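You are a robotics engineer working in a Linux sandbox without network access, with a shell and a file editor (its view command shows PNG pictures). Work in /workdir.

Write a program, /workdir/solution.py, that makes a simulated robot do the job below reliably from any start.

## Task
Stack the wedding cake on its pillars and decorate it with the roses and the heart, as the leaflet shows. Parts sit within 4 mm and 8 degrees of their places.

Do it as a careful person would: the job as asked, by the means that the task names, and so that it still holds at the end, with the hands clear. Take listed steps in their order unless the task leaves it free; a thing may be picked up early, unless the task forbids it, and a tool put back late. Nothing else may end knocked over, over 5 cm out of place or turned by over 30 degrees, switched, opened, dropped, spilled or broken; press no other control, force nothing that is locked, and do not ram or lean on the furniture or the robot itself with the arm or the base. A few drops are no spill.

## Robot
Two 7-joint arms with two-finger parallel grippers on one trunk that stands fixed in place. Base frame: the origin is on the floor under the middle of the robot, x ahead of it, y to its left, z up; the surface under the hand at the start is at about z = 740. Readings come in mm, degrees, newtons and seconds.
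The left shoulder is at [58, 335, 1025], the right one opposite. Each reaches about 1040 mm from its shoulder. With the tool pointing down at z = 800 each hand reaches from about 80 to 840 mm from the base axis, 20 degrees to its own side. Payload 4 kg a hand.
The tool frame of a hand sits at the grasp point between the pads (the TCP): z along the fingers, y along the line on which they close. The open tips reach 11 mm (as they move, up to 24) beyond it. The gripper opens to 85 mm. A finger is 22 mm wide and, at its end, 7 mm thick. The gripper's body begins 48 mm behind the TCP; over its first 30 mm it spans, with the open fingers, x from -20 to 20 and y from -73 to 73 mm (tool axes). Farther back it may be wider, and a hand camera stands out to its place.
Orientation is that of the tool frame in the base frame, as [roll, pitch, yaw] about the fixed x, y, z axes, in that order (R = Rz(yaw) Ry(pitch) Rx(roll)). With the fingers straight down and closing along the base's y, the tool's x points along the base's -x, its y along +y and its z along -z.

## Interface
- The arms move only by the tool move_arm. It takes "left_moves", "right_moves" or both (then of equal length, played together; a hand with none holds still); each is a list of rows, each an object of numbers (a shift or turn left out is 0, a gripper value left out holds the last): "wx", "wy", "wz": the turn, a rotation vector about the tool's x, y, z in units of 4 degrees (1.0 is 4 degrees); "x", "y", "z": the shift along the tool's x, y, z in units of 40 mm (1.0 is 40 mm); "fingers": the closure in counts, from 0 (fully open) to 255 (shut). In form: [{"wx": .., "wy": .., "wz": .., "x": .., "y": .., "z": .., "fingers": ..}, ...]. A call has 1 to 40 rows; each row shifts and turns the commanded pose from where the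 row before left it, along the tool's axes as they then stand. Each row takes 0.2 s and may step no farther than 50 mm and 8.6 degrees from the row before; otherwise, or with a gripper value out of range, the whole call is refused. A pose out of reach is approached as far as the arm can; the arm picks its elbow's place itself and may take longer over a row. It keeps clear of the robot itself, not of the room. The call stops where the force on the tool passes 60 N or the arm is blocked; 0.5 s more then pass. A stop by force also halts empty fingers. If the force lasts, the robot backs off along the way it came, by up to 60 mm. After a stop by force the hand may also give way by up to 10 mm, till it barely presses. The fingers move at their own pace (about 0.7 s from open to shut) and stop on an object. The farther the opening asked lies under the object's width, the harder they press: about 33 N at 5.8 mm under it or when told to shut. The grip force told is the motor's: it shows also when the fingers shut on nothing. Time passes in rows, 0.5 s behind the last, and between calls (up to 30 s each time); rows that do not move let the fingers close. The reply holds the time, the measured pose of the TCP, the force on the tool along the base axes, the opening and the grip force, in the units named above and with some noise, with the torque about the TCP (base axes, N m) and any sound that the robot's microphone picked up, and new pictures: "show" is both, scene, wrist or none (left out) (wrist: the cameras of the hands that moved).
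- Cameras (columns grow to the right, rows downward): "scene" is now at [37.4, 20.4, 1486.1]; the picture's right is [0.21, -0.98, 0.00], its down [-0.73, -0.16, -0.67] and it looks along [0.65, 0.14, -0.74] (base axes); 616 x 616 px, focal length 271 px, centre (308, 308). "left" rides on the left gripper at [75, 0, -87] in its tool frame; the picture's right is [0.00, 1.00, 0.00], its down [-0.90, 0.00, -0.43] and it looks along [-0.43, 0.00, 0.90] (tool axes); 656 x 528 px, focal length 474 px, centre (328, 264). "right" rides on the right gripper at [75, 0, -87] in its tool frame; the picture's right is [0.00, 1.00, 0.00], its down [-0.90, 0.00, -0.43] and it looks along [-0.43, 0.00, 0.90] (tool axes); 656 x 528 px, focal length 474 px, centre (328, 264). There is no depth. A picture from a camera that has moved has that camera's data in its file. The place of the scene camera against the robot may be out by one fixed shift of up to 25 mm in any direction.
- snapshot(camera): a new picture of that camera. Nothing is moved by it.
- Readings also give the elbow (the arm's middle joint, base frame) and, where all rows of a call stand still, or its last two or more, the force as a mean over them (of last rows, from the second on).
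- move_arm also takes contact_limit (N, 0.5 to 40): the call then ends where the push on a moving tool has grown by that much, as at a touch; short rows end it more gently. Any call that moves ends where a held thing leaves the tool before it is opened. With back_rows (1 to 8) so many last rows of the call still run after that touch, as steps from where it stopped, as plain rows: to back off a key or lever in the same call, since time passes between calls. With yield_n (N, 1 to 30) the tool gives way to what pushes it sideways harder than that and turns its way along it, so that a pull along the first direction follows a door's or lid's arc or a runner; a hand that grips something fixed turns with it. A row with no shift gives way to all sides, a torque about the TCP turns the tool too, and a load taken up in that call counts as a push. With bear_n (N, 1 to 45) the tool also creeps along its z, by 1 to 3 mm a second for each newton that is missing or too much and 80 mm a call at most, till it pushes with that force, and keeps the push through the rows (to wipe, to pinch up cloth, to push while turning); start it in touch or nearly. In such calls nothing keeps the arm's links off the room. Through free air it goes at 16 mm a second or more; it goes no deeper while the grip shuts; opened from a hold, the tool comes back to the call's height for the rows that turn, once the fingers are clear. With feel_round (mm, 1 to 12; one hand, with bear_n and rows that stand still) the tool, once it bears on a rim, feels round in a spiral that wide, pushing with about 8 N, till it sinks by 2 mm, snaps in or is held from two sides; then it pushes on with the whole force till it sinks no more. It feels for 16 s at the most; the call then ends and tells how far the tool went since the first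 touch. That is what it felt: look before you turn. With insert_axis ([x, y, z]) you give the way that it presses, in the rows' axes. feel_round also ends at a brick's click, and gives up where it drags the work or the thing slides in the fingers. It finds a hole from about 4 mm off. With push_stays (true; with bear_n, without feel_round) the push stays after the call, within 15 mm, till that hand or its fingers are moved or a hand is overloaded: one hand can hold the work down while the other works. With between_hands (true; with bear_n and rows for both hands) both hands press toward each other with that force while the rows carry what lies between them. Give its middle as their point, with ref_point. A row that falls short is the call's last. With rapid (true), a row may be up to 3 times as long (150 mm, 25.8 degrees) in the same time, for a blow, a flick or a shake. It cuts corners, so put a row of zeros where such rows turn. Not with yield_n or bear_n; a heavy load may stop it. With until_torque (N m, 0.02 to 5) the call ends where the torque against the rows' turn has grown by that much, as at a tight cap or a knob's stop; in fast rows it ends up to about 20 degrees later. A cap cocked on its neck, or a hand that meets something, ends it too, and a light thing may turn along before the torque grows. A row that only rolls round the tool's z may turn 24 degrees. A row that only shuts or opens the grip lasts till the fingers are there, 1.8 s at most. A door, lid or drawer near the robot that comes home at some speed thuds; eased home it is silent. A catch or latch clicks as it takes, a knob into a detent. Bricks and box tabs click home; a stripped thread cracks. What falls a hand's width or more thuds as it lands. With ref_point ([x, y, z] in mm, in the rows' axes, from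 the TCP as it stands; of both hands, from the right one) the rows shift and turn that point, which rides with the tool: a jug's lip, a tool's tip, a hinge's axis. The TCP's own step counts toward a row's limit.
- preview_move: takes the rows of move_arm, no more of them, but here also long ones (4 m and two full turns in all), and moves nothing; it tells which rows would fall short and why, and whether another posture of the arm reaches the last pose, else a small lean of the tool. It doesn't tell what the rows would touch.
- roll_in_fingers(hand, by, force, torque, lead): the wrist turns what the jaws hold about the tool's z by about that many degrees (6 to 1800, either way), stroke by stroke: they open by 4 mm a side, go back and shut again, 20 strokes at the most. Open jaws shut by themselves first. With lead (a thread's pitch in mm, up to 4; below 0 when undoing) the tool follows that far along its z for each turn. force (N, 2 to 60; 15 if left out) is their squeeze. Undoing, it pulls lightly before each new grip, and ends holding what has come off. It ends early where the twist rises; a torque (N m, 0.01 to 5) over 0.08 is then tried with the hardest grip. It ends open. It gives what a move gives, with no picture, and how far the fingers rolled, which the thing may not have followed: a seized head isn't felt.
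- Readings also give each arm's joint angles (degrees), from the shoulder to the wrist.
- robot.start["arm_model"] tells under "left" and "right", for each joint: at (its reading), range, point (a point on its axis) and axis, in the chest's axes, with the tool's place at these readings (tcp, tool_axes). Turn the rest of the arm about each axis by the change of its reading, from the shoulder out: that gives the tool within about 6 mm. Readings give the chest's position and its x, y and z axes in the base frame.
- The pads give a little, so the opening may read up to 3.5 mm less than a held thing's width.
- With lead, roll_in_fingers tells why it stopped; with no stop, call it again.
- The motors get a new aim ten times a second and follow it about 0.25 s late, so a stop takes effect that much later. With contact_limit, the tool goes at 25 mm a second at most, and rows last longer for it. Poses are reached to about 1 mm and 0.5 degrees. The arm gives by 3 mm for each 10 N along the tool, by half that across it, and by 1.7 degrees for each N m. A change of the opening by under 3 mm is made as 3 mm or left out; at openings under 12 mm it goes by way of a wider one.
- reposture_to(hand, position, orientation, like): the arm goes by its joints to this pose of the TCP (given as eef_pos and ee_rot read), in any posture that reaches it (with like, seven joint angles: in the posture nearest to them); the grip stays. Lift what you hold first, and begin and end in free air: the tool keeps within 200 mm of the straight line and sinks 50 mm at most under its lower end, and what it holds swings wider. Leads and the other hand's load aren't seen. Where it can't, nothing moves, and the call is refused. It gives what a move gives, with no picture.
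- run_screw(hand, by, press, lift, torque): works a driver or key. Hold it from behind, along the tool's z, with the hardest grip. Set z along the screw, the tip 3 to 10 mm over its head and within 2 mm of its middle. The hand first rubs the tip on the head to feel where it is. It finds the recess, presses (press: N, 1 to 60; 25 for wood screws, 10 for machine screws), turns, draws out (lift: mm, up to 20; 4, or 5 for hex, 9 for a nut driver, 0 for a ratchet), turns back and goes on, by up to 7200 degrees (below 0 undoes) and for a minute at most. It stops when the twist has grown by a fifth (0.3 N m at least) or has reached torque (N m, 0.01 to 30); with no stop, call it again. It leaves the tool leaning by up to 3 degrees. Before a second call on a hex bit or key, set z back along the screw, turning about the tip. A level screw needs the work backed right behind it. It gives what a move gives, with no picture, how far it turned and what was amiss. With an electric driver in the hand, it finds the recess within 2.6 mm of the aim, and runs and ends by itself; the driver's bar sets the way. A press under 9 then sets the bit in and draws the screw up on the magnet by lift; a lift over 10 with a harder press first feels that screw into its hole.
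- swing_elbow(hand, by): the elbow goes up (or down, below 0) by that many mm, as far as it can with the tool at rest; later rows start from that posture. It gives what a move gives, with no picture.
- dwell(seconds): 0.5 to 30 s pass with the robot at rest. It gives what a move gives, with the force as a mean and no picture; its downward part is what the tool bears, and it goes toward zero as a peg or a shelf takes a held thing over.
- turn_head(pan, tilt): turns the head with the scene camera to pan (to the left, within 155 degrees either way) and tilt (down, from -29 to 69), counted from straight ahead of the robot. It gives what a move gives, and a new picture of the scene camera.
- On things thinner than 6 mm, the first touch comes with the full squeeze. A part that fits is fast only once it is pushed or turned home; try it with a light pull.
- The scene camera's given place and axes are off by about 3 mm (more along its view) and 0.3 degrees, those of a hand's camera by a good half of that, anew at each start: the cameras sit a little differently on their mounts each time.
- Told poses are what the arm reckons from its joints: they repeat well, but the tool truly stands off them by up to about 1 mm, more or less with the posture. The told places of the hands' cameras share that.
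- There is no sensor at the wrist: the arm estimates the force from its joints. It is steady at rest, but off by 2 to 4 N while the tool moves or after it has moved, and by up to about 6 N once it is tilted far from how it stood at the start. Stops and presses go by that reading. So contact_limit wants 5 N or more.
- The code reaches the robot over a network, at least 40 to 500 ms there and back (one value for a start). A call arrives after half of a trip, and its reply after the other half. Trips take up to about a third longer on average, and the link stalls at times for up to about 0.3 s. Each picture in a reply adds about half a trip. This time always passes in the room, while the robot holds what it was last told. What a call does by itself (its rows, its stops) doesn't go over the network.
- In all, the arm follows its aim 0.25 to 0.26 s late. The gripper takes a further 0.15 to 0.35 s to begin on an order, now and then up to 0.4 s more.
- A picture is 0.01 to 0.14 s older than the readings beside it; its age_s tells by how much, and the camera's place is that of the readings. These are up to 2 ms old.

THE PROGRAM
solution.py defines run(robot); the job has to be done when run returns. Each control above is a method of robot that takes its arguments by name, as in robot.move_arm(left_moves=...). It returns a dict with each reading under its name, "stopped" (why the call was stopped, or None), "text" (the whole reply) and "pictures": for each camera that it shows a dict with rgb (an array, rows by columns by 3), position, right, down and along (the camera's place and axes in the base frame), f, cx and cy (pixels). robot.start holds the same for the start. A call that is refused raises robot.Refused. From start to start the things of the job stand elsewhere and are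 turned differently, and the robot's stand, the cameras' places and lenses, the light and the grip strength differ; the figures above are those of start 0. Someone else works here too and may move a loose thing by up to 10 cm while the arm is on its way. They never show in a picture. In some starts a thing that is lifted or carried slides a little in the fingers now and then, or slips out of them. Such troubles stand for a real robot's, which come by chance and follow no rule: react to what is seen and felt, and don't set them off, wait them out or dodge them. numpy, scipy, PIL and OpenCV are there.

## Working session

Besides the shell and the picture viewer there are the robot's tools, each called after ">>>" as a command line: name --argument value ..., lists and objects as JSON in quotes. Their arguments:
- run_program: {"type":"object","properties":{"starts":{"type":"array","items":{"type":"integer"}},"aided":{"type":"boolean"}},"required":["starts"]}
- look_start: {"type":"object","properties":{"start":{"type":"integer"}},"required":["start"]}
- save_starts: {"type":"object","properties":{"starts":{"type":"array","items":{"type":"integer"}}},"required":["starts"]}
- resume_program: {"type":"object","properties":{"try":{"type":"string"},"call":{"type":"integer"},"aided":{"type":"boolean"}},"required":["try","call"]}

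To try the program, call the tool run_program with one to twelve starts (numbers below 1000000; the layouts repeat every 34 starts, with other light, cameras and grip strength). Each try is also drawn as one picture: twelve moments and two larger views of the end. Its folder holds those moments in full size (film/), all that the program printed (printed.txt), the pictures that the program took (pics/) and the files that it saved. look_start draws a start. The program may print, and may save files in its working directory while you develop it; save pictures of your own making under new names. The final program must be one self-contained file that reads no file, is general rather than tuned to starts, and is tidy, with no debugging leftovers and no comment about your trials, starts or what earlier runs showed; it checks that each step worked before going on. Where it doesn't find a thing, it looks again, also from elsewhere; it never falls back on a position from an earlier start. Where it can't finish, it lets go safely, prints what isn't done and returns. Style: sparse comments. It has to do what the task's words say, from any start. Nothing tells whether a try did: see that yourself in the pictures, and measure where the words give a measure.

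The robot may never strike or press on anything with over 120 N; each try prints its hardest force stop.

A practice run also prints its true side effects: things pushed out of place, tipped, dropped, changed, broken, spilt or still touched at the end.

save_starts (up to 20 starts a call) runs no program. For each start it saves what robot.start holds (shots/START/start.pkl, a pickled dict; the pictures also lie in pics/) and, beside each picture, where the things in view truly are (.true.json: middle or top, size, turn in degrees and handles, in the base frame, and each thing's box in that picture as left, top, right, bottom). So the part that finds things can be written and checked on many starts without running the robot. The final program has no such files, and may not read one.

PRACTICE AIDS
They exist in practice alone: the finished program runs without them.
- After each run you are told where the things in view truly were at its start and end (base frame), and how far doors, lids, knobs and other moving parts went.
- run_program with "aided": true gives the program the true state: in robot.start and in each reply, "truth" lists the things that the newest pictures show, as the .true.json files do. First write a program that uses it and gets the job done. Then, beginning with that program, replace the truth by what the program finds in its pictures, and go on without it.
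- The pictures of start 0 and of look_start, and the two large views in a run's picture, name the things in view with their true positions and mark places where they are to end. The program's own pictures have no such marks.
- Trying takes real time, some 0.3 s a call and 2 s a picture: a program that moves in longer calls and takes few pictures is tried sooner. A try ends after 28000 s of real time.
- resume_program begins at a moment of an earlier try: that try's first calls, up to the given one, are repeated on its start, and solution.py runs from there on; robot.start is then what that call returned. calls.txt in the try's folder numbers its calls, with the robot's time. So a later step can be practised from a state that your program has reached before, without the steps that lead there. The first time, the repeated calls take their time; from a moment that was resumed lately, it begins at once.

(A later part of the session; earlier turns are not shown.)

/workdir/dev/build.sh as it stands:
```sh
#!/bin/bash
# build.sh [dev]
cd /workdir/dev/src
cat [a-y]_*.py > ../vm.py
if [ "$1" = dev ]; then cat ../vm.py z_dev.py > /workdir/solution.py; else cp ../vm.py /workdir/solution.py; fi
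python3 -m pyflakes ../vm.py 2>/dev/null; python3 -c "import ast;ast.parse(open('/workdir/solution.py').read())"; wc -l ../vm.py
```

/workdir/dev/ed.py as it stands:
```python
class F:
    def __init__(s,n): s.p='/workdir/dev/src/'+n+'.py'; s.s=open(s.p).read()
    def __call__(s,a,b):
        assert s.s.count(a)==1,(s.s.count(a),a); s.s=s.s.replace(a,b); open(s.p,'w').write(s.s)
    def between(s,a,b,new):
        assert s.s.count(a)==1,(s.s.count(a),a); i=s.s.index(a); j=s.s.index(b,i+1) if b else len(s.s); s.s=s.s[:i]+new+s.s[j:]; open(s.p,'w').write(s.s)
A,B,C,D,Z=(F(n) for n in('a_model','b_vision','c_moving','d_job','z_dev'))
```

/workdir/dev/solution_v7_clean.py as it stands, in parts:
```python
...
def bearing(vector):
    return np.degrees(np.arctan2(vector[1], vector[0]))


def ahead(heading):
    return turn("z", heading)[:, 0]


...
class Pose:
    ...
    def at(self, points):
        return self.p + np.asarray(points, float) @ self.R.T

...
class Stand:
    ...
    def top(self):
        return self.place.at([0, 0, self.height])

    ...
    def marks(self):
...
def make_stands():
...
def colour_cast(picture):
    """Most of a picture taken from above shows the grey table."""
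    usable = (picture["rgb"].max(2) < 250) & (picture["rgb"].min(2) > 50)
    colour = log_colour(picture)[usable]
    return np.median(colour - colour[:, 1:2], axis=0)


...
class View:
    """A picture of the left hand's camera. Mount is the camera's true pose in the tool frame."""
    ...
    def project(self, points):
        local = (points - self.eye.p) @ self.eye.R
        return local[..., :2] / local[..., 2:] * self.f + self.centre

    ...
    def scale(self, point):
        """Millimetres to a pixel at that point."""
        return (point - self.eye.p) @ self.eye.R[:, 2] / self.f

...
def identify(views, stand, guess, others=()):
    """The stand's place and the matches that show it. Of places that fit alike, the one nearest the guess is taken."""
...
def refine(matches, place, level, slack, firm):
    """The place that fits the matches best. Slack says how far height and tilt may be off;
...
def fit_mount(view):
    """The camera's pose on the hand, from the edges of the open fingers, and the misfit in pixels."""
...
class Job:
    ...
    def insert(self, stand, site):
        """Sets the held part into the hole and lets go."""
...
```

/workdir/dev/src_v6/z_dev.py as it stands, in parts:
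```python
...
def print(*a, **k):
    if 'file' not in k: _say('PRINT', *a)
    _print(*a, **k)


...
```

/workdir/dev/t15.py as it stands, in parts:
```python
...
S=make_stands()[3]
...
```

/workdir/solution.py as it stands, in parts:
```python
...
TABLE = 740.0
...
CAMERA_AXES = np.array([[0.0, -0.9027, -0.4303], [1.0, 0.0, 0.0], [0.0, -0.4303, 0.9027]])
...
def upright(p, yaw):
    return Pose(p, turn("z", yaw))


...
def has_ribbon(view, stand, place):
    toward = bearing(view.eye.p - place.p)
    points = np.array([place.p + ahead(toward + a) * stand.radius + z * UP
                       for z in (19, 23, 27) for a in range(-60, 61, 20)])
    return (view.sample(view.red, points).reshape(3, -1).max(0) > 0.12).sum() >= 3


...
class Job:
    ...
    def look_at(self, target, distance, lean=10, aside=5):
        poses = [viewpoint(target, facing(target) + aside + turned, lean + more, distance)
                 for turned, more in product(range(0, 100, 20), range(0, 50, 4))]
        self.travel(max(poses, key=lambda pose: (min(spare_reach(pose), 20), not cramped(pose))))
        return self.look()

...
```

View /workdir/dev/look4750.png

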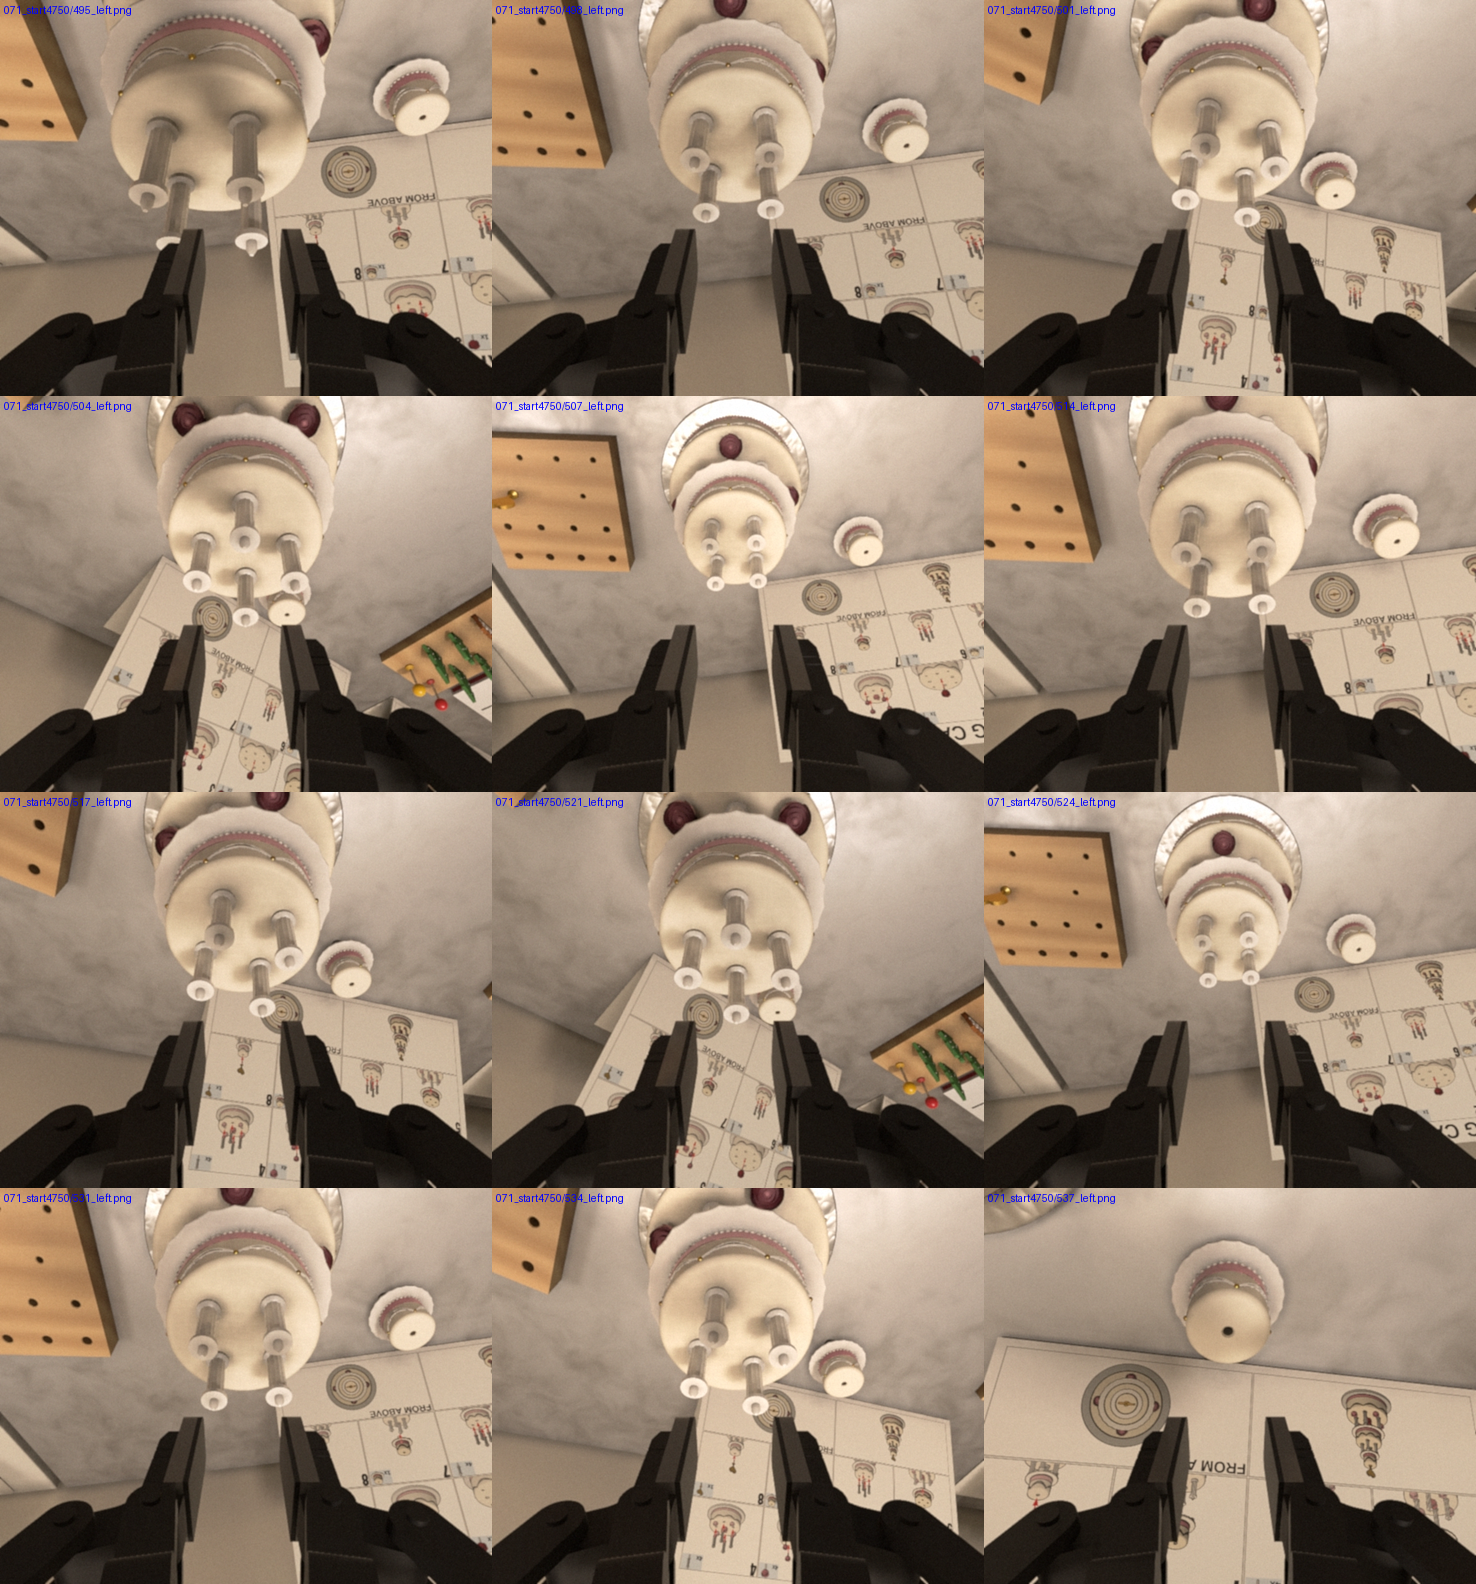

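```bash
cd /workdir; cat runs/071_start4750/pics/498_left.json | head -c 900; echo; ls dev/*.py; sed -n 1,200p dev/src/a_model.py | grep -n -A45 "^class Stand"
```

```text
{"position": [481.2, 208.7, 1168.7], "right": [0.1804, 0.9836, -0.0037], "down": [0.7481, -0.1348, 0.6497], "along": [0.6386, -0.12, -0.7602], "f": 474.4, "cx": 328.0, "cy": 264.0, "age_s": 0.013}
dev/base.py
dev/drop.py
dev/e1.py
dev/e10.py
dev/e2.py
dev/e3.py
dev/e4.py
dev/e5.py
dev/e6.py
dev/e7.py
dev/e8.py
dev/e9.py
dev/ed.py
dev/ev.py
dev/ex.py
dev/fall.py
dev/geo.py
dev/ik.py
dev/inhand.py
dev/joints.py
dev/kymo.py
dev/lying.py
dev/mock.py
dev/mont.py
dev/moved.py
dev/rec.py
dev/rnd.py
dev/sheet.py
dev/solution_v6_clean.py
dev/solution_v7_clean.py
dev/summ.py
dev/t1.py
dev/t10.py
dev/t11.py
dev/t12.py
dev/t13.py
dev/t14.py
dev/t15.py
dev/t16.py
dev/t17.py
dev/t18.py
dev/t19.py
dev/t2.py
dev/t20.py
dev/t21.py
dev/t22.py
dev/t23.py
dev/t24.py
dev/t25.py
dev/t26.py
dev/t27.py
dev/t28.py
dev/t29.py
dev/t3.py
dev/t30.py
dev/t31.py
dev/t32.py
dev/t3lib.py
dev/t4.py
dev/t5.py
dev/t6.py
dev/t7.py
dev/t8.py
dev/t9.py
dev/up.py
dev/vis0.py
dev/vm.py
```

```bash
cd /workdir; grep -n -A40 "^class Stand" dev/src/a_model.py; grep -n -A25 "^def make_stands" dev/src/a_model.py
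```

```text
283:class Stand:
284-    """A tier or the rack. Its place is the middle of its foot, and level the height it should rest at."""
285-
286-    def __init__(self, name, height, radius, sites, bulk, beads=0):
287-        self.name, self.height, self.radius, self.sites = name, height, radius, sites
288-        self.bulk, self.beads = bulk, beads
289-        self.place, self.level = None, TABLE
290-
291-    def hole(self, site):
292-        return self.place.at([site.u, site.v, self.height])
293-
294-    def top(self):
295-        return self.place.at([0, 0, self.height])
296-
297-    def seat(self):
298-        """The place of a tier on this one's pillars."""
299-        return self.place @ Pose([0, 0, self.height + self.sites[-1].kind.height - 8])
300-
301-    def marks(self):
302-        marks = [Mark("gold", point, 1.6) for point in ring(self.radius + 0.6, self.height - 7, self.beads)]
303-        for site in self.sites:
304-            kind, point = site.kind, np.array([site.u, site.v, self.height])
305-            if not site.filled:
306-                marks.append(Mark("dark", point - 0.5 * UP, kind.hole, site))
307-            elif kind in ROSES:
308-                marks.append(Mark("red", point + 0.55 * kind.height * UP, kind.radius, site))
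309-        return marks
310-
311-    def columns(self, body=True, without=None):
312-        local = list(self.bulk) if body else []
313-        for site in self.sites:
314-            if site.filled and site is not without:
315-                top = self.height + site.kind.height
316-                spread = [(v, 4.5) for v in range(-16, 17, 4)] if site.kind is HEART else [(0, site.kind.radius)]
317-                local += [(site.u, site.v + v, radius, top) for v, radius in spread]
318-        return [(*self.place.at([u, v, 0])[:2], radius, self.place.p[2] + top) for u, v, radius, top in local]
319-
320-
321-def square(kind, half):
322-    return [Site(kind, u, v) for u in (half, -half) for v in (half, -half)]
323-
325:def make_stands():
326-    cross = [Site(ROSE, u, v) for u, v in ((70, 0), (0, 70), (0, -70), (-70, 0))]
327-    rows = [Site(kind, u, v, True) for kind, u in ((ROSE, -78), (SHORT_PILLAR, 26), (LONG_PILLAR, 78))
328-            for v in (75, 25, -25, -75)]
329-    return (Stand("rack", 42, 100, [Site(LARGE_ROSE, -26, 50, True), Site(HEART, -26, -50, True), *rows],
330-                  [(42 * u, 41 * v, 30, 42) for u, v in product(range(-2, 3), repeat=2)]),
331-            Stand("bottom tier", 82, 90, [Site(LARGE_ROSE, 0, 0), *cross, *square(LONG_PILLAR, 36)],
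332-                  [(0, 0, 112, 12), (0, 0, 92, 82)], beads=8),
333-            Stand("middle tier", 66, 55, square(SHORT_PILLAR, 21), [(0, 0, 72, 14), (0, 0, 57, 66)], beads=8),
334-            Stand("small tier", 59, 27, [Site(HEART, 0, 0)], [(0, 0, 41, 14), (0, 0, 29, 59)], beads=4))
335-
336-
```

```bash
cd /workdir/dev; cat > t33.py <<'E'
import sys,json,numpy as np
from PIL import Image
sys.path.insert(0,'/workdir/dev')
import solution_v7_clean as S
import cv2
def pic(run,k):
    p='/workdir/runs/%s/pics/%03d_left'%(run,k)
    d=json.load(open(p+'.json')); d={a:np.array(b) if isinstance(b,list) else b for a,b in d.items()}
    d['rgb']=np.array(Image.open(p+'.png').convert('RGB')); return d
run='071_start4750'
import glob,os
ks=sorted(int(os.path.basename(p)[:3]) for p in glob.glob('/workdir/runs/%s/pics/*_left.png'%run))
cast=S.colour_cast(pic(run,ks[0])); print(cast)
mount,mis=S.fit_mount(S.View(pic(run,ks[1]),S.Pose(S.CAMERA_AT,S.CAMERA_AXES),cast)); print(mount.p,mis)
rack,bottom,middle,small=S.make_stands()
middle.level=S.TABLE+82+bottom.sites[-1].kind.height-8
for k in ks:
    if 360<=k<=400:
        v=S.View(pic(run,k),mount,cast)
        pl,m=S.identify([v],middle,None)
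        if m: print(k,pl.p,pl.yaw,len(m)); place=S.refine(m,pl,middle.level,0.5,False); break
print(place.p,place.yaw)
for s in middle.sites: s.filled=True
middle.place=place
for k in (495,498,501,504,507,514,517,521,524,531,534,562,565):
    v=S.View(pic(run,k),mount,cast)
    golden=cv2.morphologyEx(v.yellow,cv2.MORPH_TOPHAT,np.ones((33,33),np.uint8))
    out=[]
    for mk in middle.marks():
        P=place.at(mk.point); ray=P-v.eye.p
        if S.ahead(S.bearing(P-place.p))@ray>-0.2*np.linalg.norm(ray): continue
        x,y=np.round(v.project(P)).astype(int)
        if not(6<x<650 and 6<y<520): continue
        w=golden[y-5:y+6,x-5:x+6]
        out.append('%.2f/%d'%(w.max(),(w>0.21).sum()))
    pl,m=S.identify([v],middle,place)
    print(k,len(m),out, 'scale %.2f'%v.scale(middle.top()))
E
python3 t33.py
```

```text
[ 0.10707951  0.         -0.11546898]
[ 73.53903609   1.21789929 -86.8864855 ] 0.29739962493922667
378 [616.52249043 183.07908892 887.        ] -5.645660618413956 7
[616.48165835 183.09263061 887.00563425] -5.646120380483656
495 2 ['0.54/31', '0.74/69'] scale 0.42
498 1 ['0.25/6', '0.32/10'] scale 0.53
501 1 ['0.31/8', '0.46/21'] scale 0.53
504 1 ['0.50/21'] scale 0.53
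507 0 ['0.20/0', '0.22/1'] scale 0.79
514 1 ['0.43/19'] scale 0.53
517 1 ['0.32/8', '0.35/11'] scale 0.53
521 1 ['0.44/20'] scale 0.53
524 0 ['0.18/0', '0.22/2'] scale 0.79
531 1 ['0.47/22'] scale 0.53
534 2 ['0.36/13', '0.45/20'] scale 0.53
562 2 ['0.52/30', '0.59/33'] scale 0.49
565 0 [] scale 0.44
```

```bash
cd /workdir/dev; cat > t34.py <<'E'
import sys,json,glob,os,numpy as np
from PIL import Image
from multiprocessing import Pool
sys.path.insert(0,'/workdir/dev')
import solution_v7_clean as S
def pic(run,k):
    p='%s/pics/%03d_left'%(run,k)
    d=json.load(open(p+'.json')); d={a:np.array(b) if isinstance(b,list) else b for a,b in d.items()}
    d['rgb']=np.array(Image.open(p+'.png').convert('RGB')); return d
def one(run):
    ks=sorted(int(os.path.basename(p)[:3]) for p in glob.glob(run+'/pics/*_left.png'))
    cast=S.colour_cast(pic(run,ks[0]))
    mount,mis=S.fit_mount(S.View(pic(run,ks[1]),S.Pose(S.CAMERA_AT,S.CAMERA_AXES),cast))
    rack,bottom,middle,small=S.make_stands()
    middle.level=S.TABLE+82+bottom.sites[-1].kind.height-8
    place=None; rows=[]
    for k in ks[len(ks)//2:]:
        v=S.View(pic(run,k),mount,cast)
        if place is None:
            pl,m=S.identify([v],middle,None)
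            if len(m)>=6:
                place=middle.place=S.refine(m,pl,middle.level,0.5,False)
                for s in middle.sites: s.filled=True
            else: continue
        top=middle.top(); ray=top-v.eye.p; d=np.linalg.norm(ray)
        px=v.project(top)
        if np.linalg.norm(px-[328,197])>15: continue
        pl,m=S.identify([v],middle,place)
        rows.append('%d:%d°/%dmm=%d'%(k,np.degrees(np.arccos(-ray[2]/d)),d,len(m)))
    return os.path.basename(run),rows
with Pool(4) as p:
    for r,rows in p.imap(one,sorted(glob.glob('/workdir/runs/07[01]_start*'))): print(r,' '.join(rows))
E
python3 t34.py
```

```text
070_start100 379:48°/202mm=2 382:42°/201mm=2 498:32°/257mm=2 529:24°/213mm=0
070_start113 377:47°/197mm=2 380:42°/196mm=2 497:32°/252mm=2 528:24°/207mm=0
070_start140 375:47°/197mm=2 378:42°/198mm=2 494:32°/253mm=2 525:24°/209mm=0
070_start183 380:47°/199mm=3 383:42°/200mm=2 499:32°/256mm=2 538:24°/211mm=0
070_start217 381:47°/204mm=3 384:42°/201mm=2 500:32°/256mm=2 531:24°/212mm=0
070_start56 376:47°/198mm=2 379:42°/199mm=2 495:32°/254mm=2 526:24°/210mm=0
070_start64 379:48°/201mm=2 382:42°/201mm=2 498:33°/254mm=2 530:24°/211mm=0
071_start1000 388:47°/201mm=2 391:42°/199mm=2 507:32°/255mm=1 510:32°/254mm=2 541:24°/209mm=0
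071_start2021 384:47°/200mm=2 387:42°/201mm=2 504:32°/257mm=2
071_start3333 388:47°/204mm=3 391:42°/205mm=3 507:32°/259mm=1 510:32°/259mm=2 542:24°/216mm=0
071_start4750 378:46°/198mm=3 382:41°/198mm=2 498:32°/254mm=1 501:31°/253mm=1 504:32°/253mm=1 507:27°/380mm=0 514:32°/252mm=1 517:32°/253mm=1 521:32°/254mm=1 524:27°/379mm=0 531:32°/254mm=1 534:31°/253mm=2 565:23°/210mm=0
071_start51234 377:46°/201mm=3 380:42°/200mm=2 497:32°/255mm=2 528:23°/213mm=0
071_start600017 379:47°/196mm=2 383:41°/198mm=2 499:32°/253mm=2 530:23°/209mm=0
071_start777777 378:47°/200mm=2 381:42°/198mm=2 497:31°/253mm=2 528:23°/211mm=0
```

```bash
cd /workdir/dev; cat exp.sh; cat > e11.py <<'E'

def run(robot):
    job = Job(robot)
    job.cast = np.array([0.10707951, 0., -0.11546898])
    job.mount = Pose([73.539, 1.218, -86.886], CAMERA_AXES)
    m = job.middle
    m.level = 887.0
    m.place = upright([616.48, 183.09, 887.0], -5.646)
    for s in m.sites:
        s.filled = True
    job.bottom.place = upright([616.48, 183.09, TABLE], -5.646)
    for distance, lean in ((255, 15), (255, 25), (255, 30), (255, 36), (225, 25), (225, 30), (225, 36)):
        out = []
        for aside in (5, 17, 30, 42, 55):
            try:
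                view = job.look_at(m.top(), distance, lean, aside)
                out.append((len(identify([view], m, m.place)[1]), bool(has_ribbon(view, m, m.place))))
            except job.troubles as t:
                out.append(str(t))
        print(distance, lean, out)
E
./exp.sh e11.py; tail -5 ../solution.py
```

```text
#!/bin/bash
# exp.sh file : dev build + experiment appended
cd /workdir/dev; ./build.sh dev >/dev/null; cat "$1" >> /workdir/solution.py; rm -rf /tmp/cnt; mkdir -p /tmp/cnt; python3 -c "import ast;ast.parse(open('/workdir/solution.py').read())"
                view = job.look_at(m.top(), distance, lean, aside)
                out.append((len(identify([view], m, m.place)[1]), bool(has_ribbon(view, m, m.place))))
            except job.troubles as t:
                out.append(str(t))
        print(distance, lean, out)
```

>>> resume_program --try "071_start4750" --call 444

```text
start 4750: the program crashed; ended at 731 s after 3 calls; force stops 0; side effects: none; picture: runs/072_start4750/film.png
truly, at the start (base frame, mm): bottom cake tier middle [616.0, 185.0, 781.0], turned -95.0 degrees; middle cake tier middle [586.0, 459.0, 773.0], turned -83.0 degrees; small cake tier middle [748.0, 370.0, 769.0], turned -93.0 degrees; long pillar middle [695.0, -35.0, 802.0], turned -102.0 degrees; short pillar middle [644.0, -24.0, 796.0], turned -102.0 degrees; sugar rose middle [543.0, -2.0, 781.0], turned -102.0 degrees; long pillar middle [685.0, -83.0, 802.0], turned -102.0 degrees; short pillar middle [634.0, -73.0, 796.0], turned -102.0 degrees; sugar rose middle [532.0, -51.0, 781.0], turned -102.0 degrees; long pillar middle [674.0, -132.0, 802.0], turned -102.0 degrees; short pillar middle [623.0, -121.0, 796.0], turned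 -102.0 degrees; sugar rose middle [522.0, -100.0, 781.0], turned -102.0 degrees; long pillar middle [664.0, -181.0, 802.0], turned -102.0 degrees; short pillar middle [613.0, -170.0, 796.0], turned -102.0 degrees; sugar rose middle [511.0, -148.0, 781.0], turned -102.0 degrees; large sugar rose middle [588.0, -37.0, 783.0], turned -102.0 degrees
truly, at the end (base frame, mm): bottom cake tier middle [616.0, 185.0, 781.0], turned -95.0 degrees; middle cake tier middle [616.0, 184.0, 920.0], turned -96.0 degrees; small cake tier middle [748.0, 370.0, 769.0], turned -93.0 degrees; short pillar middle [635.0, 161.0, 967.0], turned -81.0 degrees; sugar rose middle [547.0, 191.0, 821.0], turned -81.0 degrees; short pillar middle [639.0, 203.0, 967.0], turned -86.0 degrees; sugar rose middle [623.0, 254.0, 821.0], turned -119.0 degrees; long pillar middle [577.0, 152.0, 842.0], turned -84.0 degrees; short pillar middle [597.0, 207.0, 967.0], turned -115.0 degrees; sugar rose middle [609.0, 114.0, 821.0], turned -135.0 degrees; long pillar middle [583.0, 224.0, 842.0], turned -75.0 degrees; short pillar middle [593.0, 164.0, 967.0], turned -81.0 degrees; heart topper middle [567.0, -135.0, 796.0], turned -102.0 degrees; spacer ring middle [580.0, -465.0, 745.0], turned -90.0 degrees; ribbed ring middle [580.0, -375.0, 747.0], turned -90.0 degrees; decoration block middle [603.0, -92.0, 761.0], turned -102.0 degrees
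Traceback (most recent call last):
  File "solution.py", line 1686, in run
    view = job.look_at(m.top(), distance, lean, aside)
  File "solution.py", line 1021, in look_at
    return self.look()
           ~~~~~~~~~^^
  File "solution.py", line 1559, in g
    if after: after(self, r, *a, **k)
              ~~~~~^^^^^^^^^^^^^^^^^^
  File "solution.py", line 1577, in _after_look
    _D['log'][-1]['extra'] = dict(columns=job.columns(), trial=_D.get('trial'), cast=job.cast)
    ~~~~~~~~~^^^^
IndexError: list index out of range
```

```bash
cd /workdir/dev; cat solution_v7_clean.py e11.py > ../solution.py; python3 -c "import ast;ast.parse(open('/workdir/solution.py').read())"; wc -l ../solution.py
```

```text
1535 ../solution.py
```

>>> resume_program --try "071_start4750" --call 444

```text
start 4750: the program ran to its end; ended at 830 s after 105 calls; force stops 0; side effects: none; picture: runs/073_start4750/film.png
truly, at the start (base frame, mm): bottom cake tier middle [616.0, 185.0, 781.0], turned -95.0 degrees; middle cake tier middle [586.0, 459.0, 773.0], turned -83.0 degrees; small cake tier middle [748.0, 370.0, 769.0], turned -93.0 degrees; long pillar middle [695.0, -35.0, 802.0], turned -102.0 degrees; short pillar middle [644.0, -24.0, 796.0], turned -102.0 degrees; sugar rose middle [543.0, -2.0, 781.0], turned -102.0 degrees; long pillar middle [685.0, -83.0, 802.0], turned -102.0 degrees; short pillar middle [634.0, -73.0, 796.0], turned -102.0 degrees; sugar rose middle [532.0, -51.0, 781.0], turned -102.0 degrees; long pillar middle [674.0, -132.0, 802.0], turned -102.0 degrees; short pillar middle [623.0, -121.0, 796.0], turned -102.0 degrees; sugar rose middle [522.0, -100.0, 781.0], turned -102.0 degrees; long pillar middle [664.0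, -181.0, 802.0], turned -102.0 degrees; short pillar middle [613.0, -170.0, 796.0], turned -102.0 degrees; sugar rose middle [511.0, -148.0, 781.0], turned -102.0 degrees; large sugar rose middle [588.0, -37.0, 783.0], turned -102.0 degrees
truly, at the end (base frame, mm): bottom cake tier middle [616.0, 185.0, 781.0], turned -95.0 degrees; middle cake tier middle [616.0, 184.0, 920.0], turned -96.0 degrees; small cake tier middle [748.0, 370.0, 769.0], turned -93.0 degrees; short pillar middle [635.0, 161.0, 967.0], turned -81.0 degrees; sugar rose middle [547.0, 191.0, 821.0], turned -81.0 degrees; short pillar middle [639.0, 203.0, 967.0], turned -86.0 degrees; long pillar middle [577.0, 152.0, 842.0], turned -84.0 degrees; short pillar middle [597.0, 207.0, 967.0], turned -115.0 degrees; sugar rose middle [609.0, 114.0, 821.0], turned -135.0 degrees; long pillar middle [583.0, 224.0, 842.0], turned -75.0 degrees; short pillar middle [593.0, 164.0, 967.0], turned -81.0 degrees; heart topper middle [567.0, -135.0, 796.0], turned -102.0 degrees; decoration block middle [603.0, -92.0, 761.0], turned -102.0 degrees; spacer ring middle [580.0, -465.0, 745.0], turned -90.0 degrees; ribbed ring middle [580.0, -375.0, 747.0], turned -90.0 degrees
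255 15 [(1, True), (2, True), (2, True), (1, True), (1, True)]
255 25 [(3, True), (2, True), (2, True), (2, True), (3, True)]
255 30 [(2, True), (3, True), (2, True), (2, True), (3, True)]
255 36 [(2, True), (2, True), (2, True), (3, True), (3, True)]
225 25 [(2, True), (2, True), (2, True), (2, True), (3, True)]
225 30 [(3, True), (3, True), (2, True), (2, True), (3, True)]
225 36 [(2, True), (3, True), (2, True), (2, True), (3, True)]
```

```bash
cd /workdir/dev; python3 - <<'E'
from ed import *
D('''        views = (self.look_at(stand.top(), 200 + stand.radius, 15, aside) for aside in (5, 30, 55))
''','''        lean = 15 if stand.level == TABLE else 30
        views = (self.look_at(stand.top(), 200 + stand.radius, lean, aside) for aside in (5, 30, 55))
''')
E
./build.sh; diff ../solution.py solution_v7_clean.py; cp ../solution.py solution_v8_clean.py; grep -n "locate(\|inspect(" ../solution.py
```

```text
1516 ../vm.py
1039,1040c1039
<         lean = 15 if stand.level == TABLE else 30
<         views = (self.look_at(stand.top(), 200 + stand.radius, lean, aside) for aside in (5, 30, 55))
---
>         views = (self.look_at(stand.top(), 200 + stand.radius, 15, aside) for aside in (5, 30, 55))
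1038:    def inspect(self, stand):
1043:    def locate(self, stand):
1045:        if self.inspect(stand):
1047:        if stand.place and self.update(stand, [self.look_at(stand.top(), 380)]) and self.inspect(stand):
1056:            if self.inspect(stand):
1077:            self.locate(stand)
1114:        self.locate(rack)
1148:            self.locate(stand)
1194:            self.locate(owner)
1282:        if len(self.update(tier, views, slack=6)) < 4 and not self.inspect(tier):
1393:                self.locate(stand)
1477:                self.locate(stand)
```

>>> run_program --starts '[4784,5150,6001,7302,8419,9555,12345]'

```text
start 4784: the program ran to its end; ended at 758 s after 518 calls; force stops 0; side effects: none; picture: runs/074_start4784/film.png
truly, at the start (base frame, mm): bottom cake tier middle [616.0, 185.0, 781.0], turned -95.0 degrees; middle cake tier middle [586.0, 459.0, 773.0], turned -83.0 degrees; small cake tier middle [748.0, 370.0, 769.0], turned -93.0 degrees; long pillar middle [695.0, -35.0, 802.0], turned -102.0 degrees; short pillar middle [644.0, -24.0, 796.0], turned -102.0 degrees; sugar rose middle [543.0, -2.0, 781.0], turned -102.0 degrees; long pillar middle [685.0, -83.0, 802.0], turned -102.0 degrees; short pillar middle [634.0, -73.0, 796.0], turned -102.0 degrees; sugar rose middle [532.0, -51.0, 781.0], turned -102.0 degrees; long pillar middle [674.0, -132.0, 802.0], turned -102.0 degrees; short pillar middle [623.0, -121.0, 796.0], turned -102.0 degrees; sugar rose middle [522.0, -100.0, 781.0], turned -102.0 degrees; long pillar middle [664.0, -181.0, 802.0], turned -102.0 degrees; short pillar middle [613.0, -170.0, 796.0], turned -102.0 degrees; sugar rose middle [511.0, -148.0, 781.0], turned -102.0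 degrees; large sugar rose middle [588.0, -37.0, 783.0], turned -102.0 degrees
truly, at the end (base frame, mm): bottom cake tier middle [616.0, 185.0, 781.0], turned -95.0 degrees; middle cake tier middle [616.0, 184.0, 920.0], turned -96.0 degrees; small cake tier middle [616.0, 185.0, 1027.0], turned -95.0 degrees; short pillar middle [635.0, 162.0, 967.0], turned -80.0 degrees; sugar rose middle [547.0, 191.0, 821.0], turned -81.0 degrees; sugar rose middle [622.0, 255.0, 821.0], turned -119.0 degrees; long pillar middle [578.0, 152.0, 842.0], turned -93.0 degrees; short pillar middle [597.0, 207.0, 967.0], turned -115.0 degrees; sugar rose middle [610.0, 115.0, 821.0], turned -136.0 degrees; long pillar middle [583.0, 223.0, 842.0], turned -84.0 degrees; short pillar middle [593.0, 166.0, 967.0], turned -82.0 degrees; heart topper middle [617.0, 185.0, 1071.0], turned -95.0 degrees; gingerbread fence middle [585.0, 659.0, 774.0], turned -90.0 degrees; striped candy stick middle [535.0, 695.0, 770.0], turned -90.0 degrees; lower tree half middle [630.0, 653.0, 781.0], turned -90.0 degrees; spacer ring middle [580.0, -465.0, 745.0], turned -90.0 degrees

start 5150: the program ran to its end; ended at 851 s after 534 calls; force stops 0; side effects: none; picture: runs/074_start5150/film.png
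truly, at the start (base frame, mm): bottom cake tier middle [592.0, 196.0, 781.0], turned -93.0 degrees; middle cake tier middle [580.0, 445.0, 773.0], turned -101.0 degrees; small cake tier middle [730.0, 385.0, 769.0], turned -90.0 degrees; long pillar middle [539.0, 21.0, 802.0], turned -70.0 degrees; short pillar middle [490.0, 4.0, 796.0], turned -70.0 degrees; sugar rose middle [392.0, -32.0, 781.0], turned -70.0 degrees; long pillar middle [556.0, -26.0, 802.0], turned -70.0 degrees; short pillar middle [507.0, -43.0, 796.0], turned -70.0 degrees; sugar rose middle [409.0, -79.0, 781.0], turned -70.0 degrees; long pillar middle [573.0, -73.0, 802.0], turned -70.0 degrees; short pillar middle [524.0, -90.0, 796.0], turned -70.0 degrees; sugar rose middle [426.0, -126.0, 781.0], turned -70.0 degrees; long pillar middle [590.0, -120.0, 802.0], turned -70.0 degrees; short pillar middle [541.0, -137.0, 796.0], turned -70.0 degrees; sugar rose middle [443.0, -173.0, 781.0], turned -70.0 degrees; large sugar rose middle [450.0, -38.0, 783.0], turned -70.0 degrees
truly, at the end (base frame, mm): bottom cake tier middle [592.0, 196.0, 781.0], turned -93.0 degrees; middle cake tier middle [592.0, 194.0, 920.0], turned -93.0 degrees; small cake tier middle [592.0, 194.0, 1027.0], turned -93.0 degrees; sugar rose middle [589.0, 125.0, 821.0], turned -42.0 degrees; long pillar middle [555.0, 161.0, 842.0], turned -92.0 degrees; short pillar middle [572.0, 216.0, 967.0], turned -41.0 degrees; sugar rose middle [595.0, 265.0, 821.0], turned -34.0 degrees; long pillar middle [557.0, 233.0, 842.0], turned -85.0 degrees; short pillar middle [570.0, 174.0, 967.0], turned -82.0 degrees; sugar rose middle [522.0, 199.0, 821.0], turned -49.0 degrees; heart topper middle [591.0, 194.0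, 1071.0], turned -93.0 degrees; gingerbread fence middle [585.0, 659.0, 774.0], turned -90.0 degrees; striped candy stick middle [535.0, 695.0, 770.0], turned -90.0 degrees; lower tree half middle [630.0, 653.0, 781.0], turned -90.0 degrees; spacer ring middle [580.0, -465.0, 745.0], turned -90.0 degrees; ribbed ring middle [580.0, -375.0, 747.0], turned -90.0 degrees

start 6001: the program ran to its end; ended at 771 s after 518 calls; force stops 0; side effects: none; picture: runs/074_start6001/film.png
truly, at the start (base frame, mm): bottom cake tier middle [649.0, 181.0, 781.0], turned -84.0 degrees; middle cake tier middle [544.0, 418.0, 773.0], turned -109.0 degrees; small cake tier middle [731.0, 433.0, 769.0], turned -80.0 degrees; long pillar middle [663.0, -1.0, 802.0], turned -85.0 degrees; short pillar middle [611.0, -5.0, 796.0], turned -85.0 degrees; sugar rose middle [508.0, -14.0, 781.0], turned -85.0 degrees; long pillar middle [667.0, -51.0, 802.0], turned -85.0 degrees; short pillar middle [615.0, -55.0, 796.0], turned -85.0 degrees; sugar rose middle [512.0, -64.0, 781.0], turned -85.0 degrees; long pillar middle [672.0, -100.0, 802.0], turned -85.0 degrees; short pillar middle [620.0, -105.0, 796.0], turned -85.0 degrees; sugar rose middle [516.0, -114.0, 781.0], turned -85.0 degrees; long pillar middle [676.0, -150.0, 802.0], turned -85.0 degrees; short pillar middle [624.0, -155.0, 796.0], turned -85.0 degrees; sugar rose middle [520.0, -164.0, 781.0], turned -85.0 degrees; large sugar rose middle [561.0, -35.0, 783.0], turned -85.0 degrees
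truly, at the end (base frame, mm): bottom cake tier middle [649.0, 181.0, 781.0], turned -84.0 degrees; middle cake tier middle [650.0, 181.0, 920.0], turned -85.0 degrees; small cake tier middle [650.0, 180.0, 1027.0], turned -85.0 degrees; sugar rose middle [657.0, 111.0, 821.0], turned -63.0 degrees; long pillar middle [616.0, 141.0, 842.0], turned -91.0 degrees; short pillar middle [627.0, 199.0, 967.0], turned -115.0 degrees; sugar rose middle [642.0, 250.0, 821.0], turned -48.0 degrees; long pillar middle [610.0, 213.0, 842.0], turned -78.0 degrees; short pillar middle [631.0, 159.0, 967.0], turned -81.0 degrees; sugar rose middle [579.0, 173.0, 821.0], turned -51.0 degrees; large sugar rose middle [649.0, 181.0, 823.0], turned -75.0 degrees; heart topper middle [651.0, 180.0, 1071.0], turned -85.0 degrees; gingerbread fence middle [585.0, 659.0, 774.0], turned -90.0 degrees; striped candy stick middle [535.0, 695.0, 770.0], turned -90.0 degrees; lower tree half middle [630.0, 653.0, 781.0], turned -90.0 degrees; spacer ring middle [580.0, -465.0, 745.0], turned -90.0 degrees

start 7302: the program ran to its end; ended at 864 s after 653 calls; force stops 0; side effects: none; picture: runs/074_start7302/film.png
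truly, at the start (base frame, mm): bottom cake tier middle [679.0, 191.0, 781.0], turned -90.0 degrees; middle cake tier middle [562.0, 438.0, 773.0], turned -109.0 degrees; small cake tier middle [727.0, 368.0, 769.0], turned -83.0 degrees; long pillar middle [660.0, 0.0, 802.0], turned -101.0 degrees; short pillar middle [609.0, 10.0, 796.0], turned -101.0 degrees; sugar rose middle [507.0, 29.0, 781.0], turned -101.0 degrees; long pillar middle [651.0, -49.0, 802.0], turned -101.0 degrees; short pillar middle [600.0, -39.0, 796.0], turned -101.0 degrees; sugar rose middle [498.0, -20.0, 781.0], turned -101.0 degrees; long pillar middle [642.0, -98.0, 802.0], turned -101.0 degrees; short pillar middle [591.0, -88.0, 796.0], turned -101.0 degrees; sugar rose middle [488.0, -69.0, 781.0], turned -101.0 degrees; long pillar middle [633.0, -147.0, 802.0], turned -101.0 degrees; short pillar middle [581.0, -137.0, 796.0], turned -101.0 degrees; sugar rose middle [479.0, -118.0, 781.0], turned -101.0 degrees; large sugar rose middle [553.0, -5.0, 783.0], turned -101.0 degrees
truly, at the end (base frame, mm): bottom cake tier middle [679.0, 191.0, 781.0], turned -90.0 degrees; middle cake tier middle [679.0, 189.0, 920.0], turned -90.0 degrees; small cake tier middle [680.0, 189.0, 1027.0], turned -91.0 degrees; short pillar middle [700.0, 169.0, 967.0], turned -80.0 degrees; sugar rose middle [609.0, 191.0, 821.0], turned -78.0 degrees; sugar rose middle [679.0, 261.0, 821.0], turned -120.0 degrees; long pillar middle [643.0, 154.0, 842.0], turned -84.0 degrees; short pillar middle [658.0, 210.0, 967.0], turned -114.0 degrees; sugar rose middle [679.0, 121.0, 821.0], turned -131.0 degrees; long pillar middle [642.0, 226.0, 842.0], turned -98.0 degrees; short pillar middle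 [658.0, 169.0, 967.0], turned -79.0 degrees; large sugar rose middle [678.0, 191.0, 823.0], turned -76.0 degrees; heart topper middle [680.0, 188.0, 1071.0], turned 96.0 degrees; gingerbread fence middle [585.0, 659.0, 774.0], turned -90.0 degrees; striped candy stick middle [535.0, 695.0, 770.0], turned -90.0 degrees; lower tree half middle [630.0, 653.0, 781.0], turned -90.0 degrees
Trying again: the long pillar did not come out of the rack.
Trying again: the left hand did not get there (stopped in row 4 (left hand): the held thing left the tool; the commanded pose is now the measured one).

start 8419: the program ran to its end; ended at 732 s after 521 calls; force stops 0; side effects: none; picture: runs/074_start8419/film.png
truly, at the start (base frame, mm): bottom cake tier middle [670.0, 180.0, 781.0], turned -81.0 degrees; middle cake tier middle [567.0, 410.0, 773.0], turned -101.0 degrees; small cake tier middle [727.0, 373.0, 769.0], turned -80.0 degrees; long pillar middle [716.0, -22.0, 802.0], turned -96.0 degrees; short pillar middle [665.0, -16.0, 796.0], turned -96.0 degrees; sugar rose middle [561.0, -6.0, 781.0], turned -96.0 degrees; long pillar middle [711.0, -72.0, 802.0], turned -96.0 degrees; short pillar middle [660.0, -66.0, 796.0], turned -96.0 degrees; sugar rose middle [556.0, -56.0, 781.0], turned -96.0 degrees; long pillar middle [706.0, -121.0, 802.0], turned -96.0 degrees; short pillar middle [654.0, -116.0, 796.0], turned -96.0 degrees; sugar rose middle [551.0, -105.0, 781.0], turned -96.0 degrees; long pillar middle [701.0, -171.0, 802.0], turned -96.0 degrees; short pillar middle [649.0, -166.0, 796.0], turned -96.0 degrees; sugar rose middle [546.0, -155.0, 781.0], turned -96.0 degrees; large sugar rose middle [610.0, -36.0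, 783.0], turned -96.0 degrees
truly, at the end (base frame, mm): bottom cake tier middle [670.0, 180.0, 781.0], turned -81.0 degrees; middle cake tier middle [670.0, 179.0, 920.0], turned -81.0 degrees; small cake tier middle [670.0, 179.0, 1027.0], turned -81.0 degrees; sugar rose middle [682.0, 110.0, 821.0], turned -81.0 degrees; long pillar middle [640.0, 138.0, 842.0], turned -86.0 degrees; short pillar middle [646.0, 196.0, 967.0], turned -112.0 degrees; sugar rose middle [658.0, 249.0, 821.0], turned -42.0 degrees; long pillar middle [628.0, 209.0, 842.0], turned -81.0 degrees; short pillar middle [653.0, 155.0, 967.0], turned -82.0 degrees; sugar rose middle [602.0, 168.0, 821.0], turned -77.0 degrees; heart topper middle [670.0, 180.0, 1071.0], turned -81.0 degrees; gingerbread fence middle [585.0, 659.0, 774.0], turned -90.0 degrees; striped candy stick middle [535.0, 695.0, 770.0], turned -90.0 degrees; lower tree half middle [630.0, 653.0, 781.0], turned -90.0 degrees; spacer ring middle [580.0, -465.0, 745.0], turned -90.0 degrees; ribbed ring middle [580.0, -375.0, 747.0], turned -90.0 degrees

start 9555: the program ran to its end; ended at 782 s after 524 calls; force stops 0; side effects: none; picture: runs/074_start9555/film.png
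truly, at the start (base frame, mm): bottom cake tier middle [641.0, 198.0, 781.0], turned -97.0 degrees; middle cake tier middle [572.0, 417.0, 773.0], turned -88.0 degrees; small cake tier middle [736.0, 405.0, 769.0], turned -71.0 degrees; long pillar middle [667.0, -27.0, 802.0], turned -102.0 degrees; short pillar middle [616.0, -17.0, 796.0], turned -102.0 degrees; sugar rose middle [514.0, 4.0, 781.0], turned -102.0 degrees; long pillar middle [657.0, -76.0, 802.0], turned -102.0 degrees; short pillar middle [606.0, -66.0, 796.0], turned -102.0 degrees; sugar rose middle [504.0, -45.0, 781.0], turned -102.0 degrees; long pillar middle [647.0, -125.0, 802.0], turned -102.0 degrees; short pillar middle [596.0, -115.0, 796.0], turned -102.0 degrees; sugar rose middle [494.0, -94.0, 781.0], turned -102.0 degrees; long pillar middle [637.0, -174.0, 802.0], turned -102.0 degrees; short pillar middle [586.0, -164.0, 796.0], turned -102.0 degrees; sugar rose middle [484.0, -143.0, 781.0], turned -102.0 degrees; large sugar rose middle [560.0, -31.0, 783.0], turned -102.0 degrees
truly, at the end (base frame, mm): bottom cake tier middle [641.0, 198.0, 781.0], turned -97.0 degrees; middle cake tier middle [640.0, 197.0, 920.0], turned -98.0 degrees; small cake tier middle [640.0, 197.0, 1027.0], turned -97.0 degrees; sugar rose middle [572.0, 207.0, 821.0], turned -77.0 degrees; long pillar middle [601.0, 166.0, 842.0], turned -92.0 degrees; short pillar middle [622.0, 220.0, 967.0], turned -114.0 degrees; sugar rose middle [632.0, 128.0, 821.0], turned -131.0 degrees; long pillar middle [609.0, 238.0, 842.0], turned -84.0 degrees; short pillar middle [617.0, 179.0, 967.0], turned -80.0 degrees; heart topper middle [640.0, 196.0, 1071.0], turned -97.0 degrees; gingerbread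 fence middle [585.0, 659.0, 774.0], turned -90.0 degrees; striped candy stick middle [535.0, 695.0, 770.0], turned -90.0 degrees; lower tree half middle [630.0, 653.0, 781.0], turned -90.0 degrees; spacer ring middle [580.0, -465.0, 745.0], turned -90.0 degrees; ribbed ring middle [580.0, -375.0, 747.0], turned -90.0 degrees; pointed tree half middle [675.0, 653.0, 790.0], turned -90.0 degrees

start 12345: the program ran to its end; ended at 718 s after 531 calls; force stops 0; side effects: none; picture: runs/074_start12345/film.png
truly, at the start (base frame, mm): bottom cake tier middle [595.0, 176.0, 781.0], turned -86.0 degrees; middle cake tier middle [516.0, 426.0, 773.0], turned -66.0 degrees; small cake tier middle [698.0, 428.0, 769.0], turned -67.0 degrees; long pillar middle [674.0, -12.0, 802.0], turned -90.0 degrees; short pillar middle [622.0, -11.0, 796.0], turned -90.0 degrees; sugar rose middle [518.0, -11.0, 781.0], turned -90.0 degrees; long pillar middle [674.0, -62.0, 802.0], turned -90.0 degrees; short pillar middle [622.0, -61.0, 796.0], turned -90.0 degrees; sugar rose middle [518.0, -61.0, 781.0], turned -90.0 degrees; long pillar middle [674.0, -112.0, 802.0], turned -90.0 degrees; short pillar middle [622.0, -111.0, 796.0], turned -90.0 degrees; sugar rose middle [518.0, -111.0, 781.0], turned -90.0 degrees; long pillar middle [673.0, -162.0, 802.0], turned -90.0 degrees; short pillar middle [621.0, -161.0, 796.0], turned -90.0 degrees; sugar rose middle [517.0, -161.0, 781.0], turned -90.0 degrees; large sugar rose middle [570.0, -36.0, 783.0], turned -90.0 degrees
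truly, at the end (base frame, mm): bottom cake tier middle [595.0, 176.0, 781.0], turned -86.0 degrees; middle cake tier middle [594.0, 176.0, 920.0], turned -87.0 degrees; small cake tier middle [595.0, 177.0, 1027.0], turned -87.0 degrees; sugar rose middle [599.0, 106.0, 821.0], turned -65.0 degrees; long pillar middle [561.0, 137.0, 842.0], turned -93.0 degrees; short pillar middle [572.0, 196.0, 967.0], turned -117.0 degrees; sugar rose middle [590.0, 245.0, 821.0], turned -51.0 degrees; long pillar middle [557.0, 210.0, 842.0], turned -89.0 degrees; short pillar middle [575.0, 155.0, 967.0], turned -83.0 degrees; sugar rose middle [525.0, 171.0, 821.0], turned -62.0 degrees; heart topper middle [596.0, 176.0, 1071.0], turned -87.0 degrees; gingerbread fence middle [585.0, 659.0, 774.0], turned -90.0 degrees; striped candy stick middle [535.0, 695.0, 770.0], turned -90.0 degrees; lower tree half middle [630.0, 653.0, 781.0], turned -90.0 degrees; spacer ring middle [580.0, -465.0, 745.0], turned -90.0 degrees; ribbed ring middle [580.0, -375.0, 747.0], turned -90.0 degrees
Trying again: the small tier is not where it was.
```

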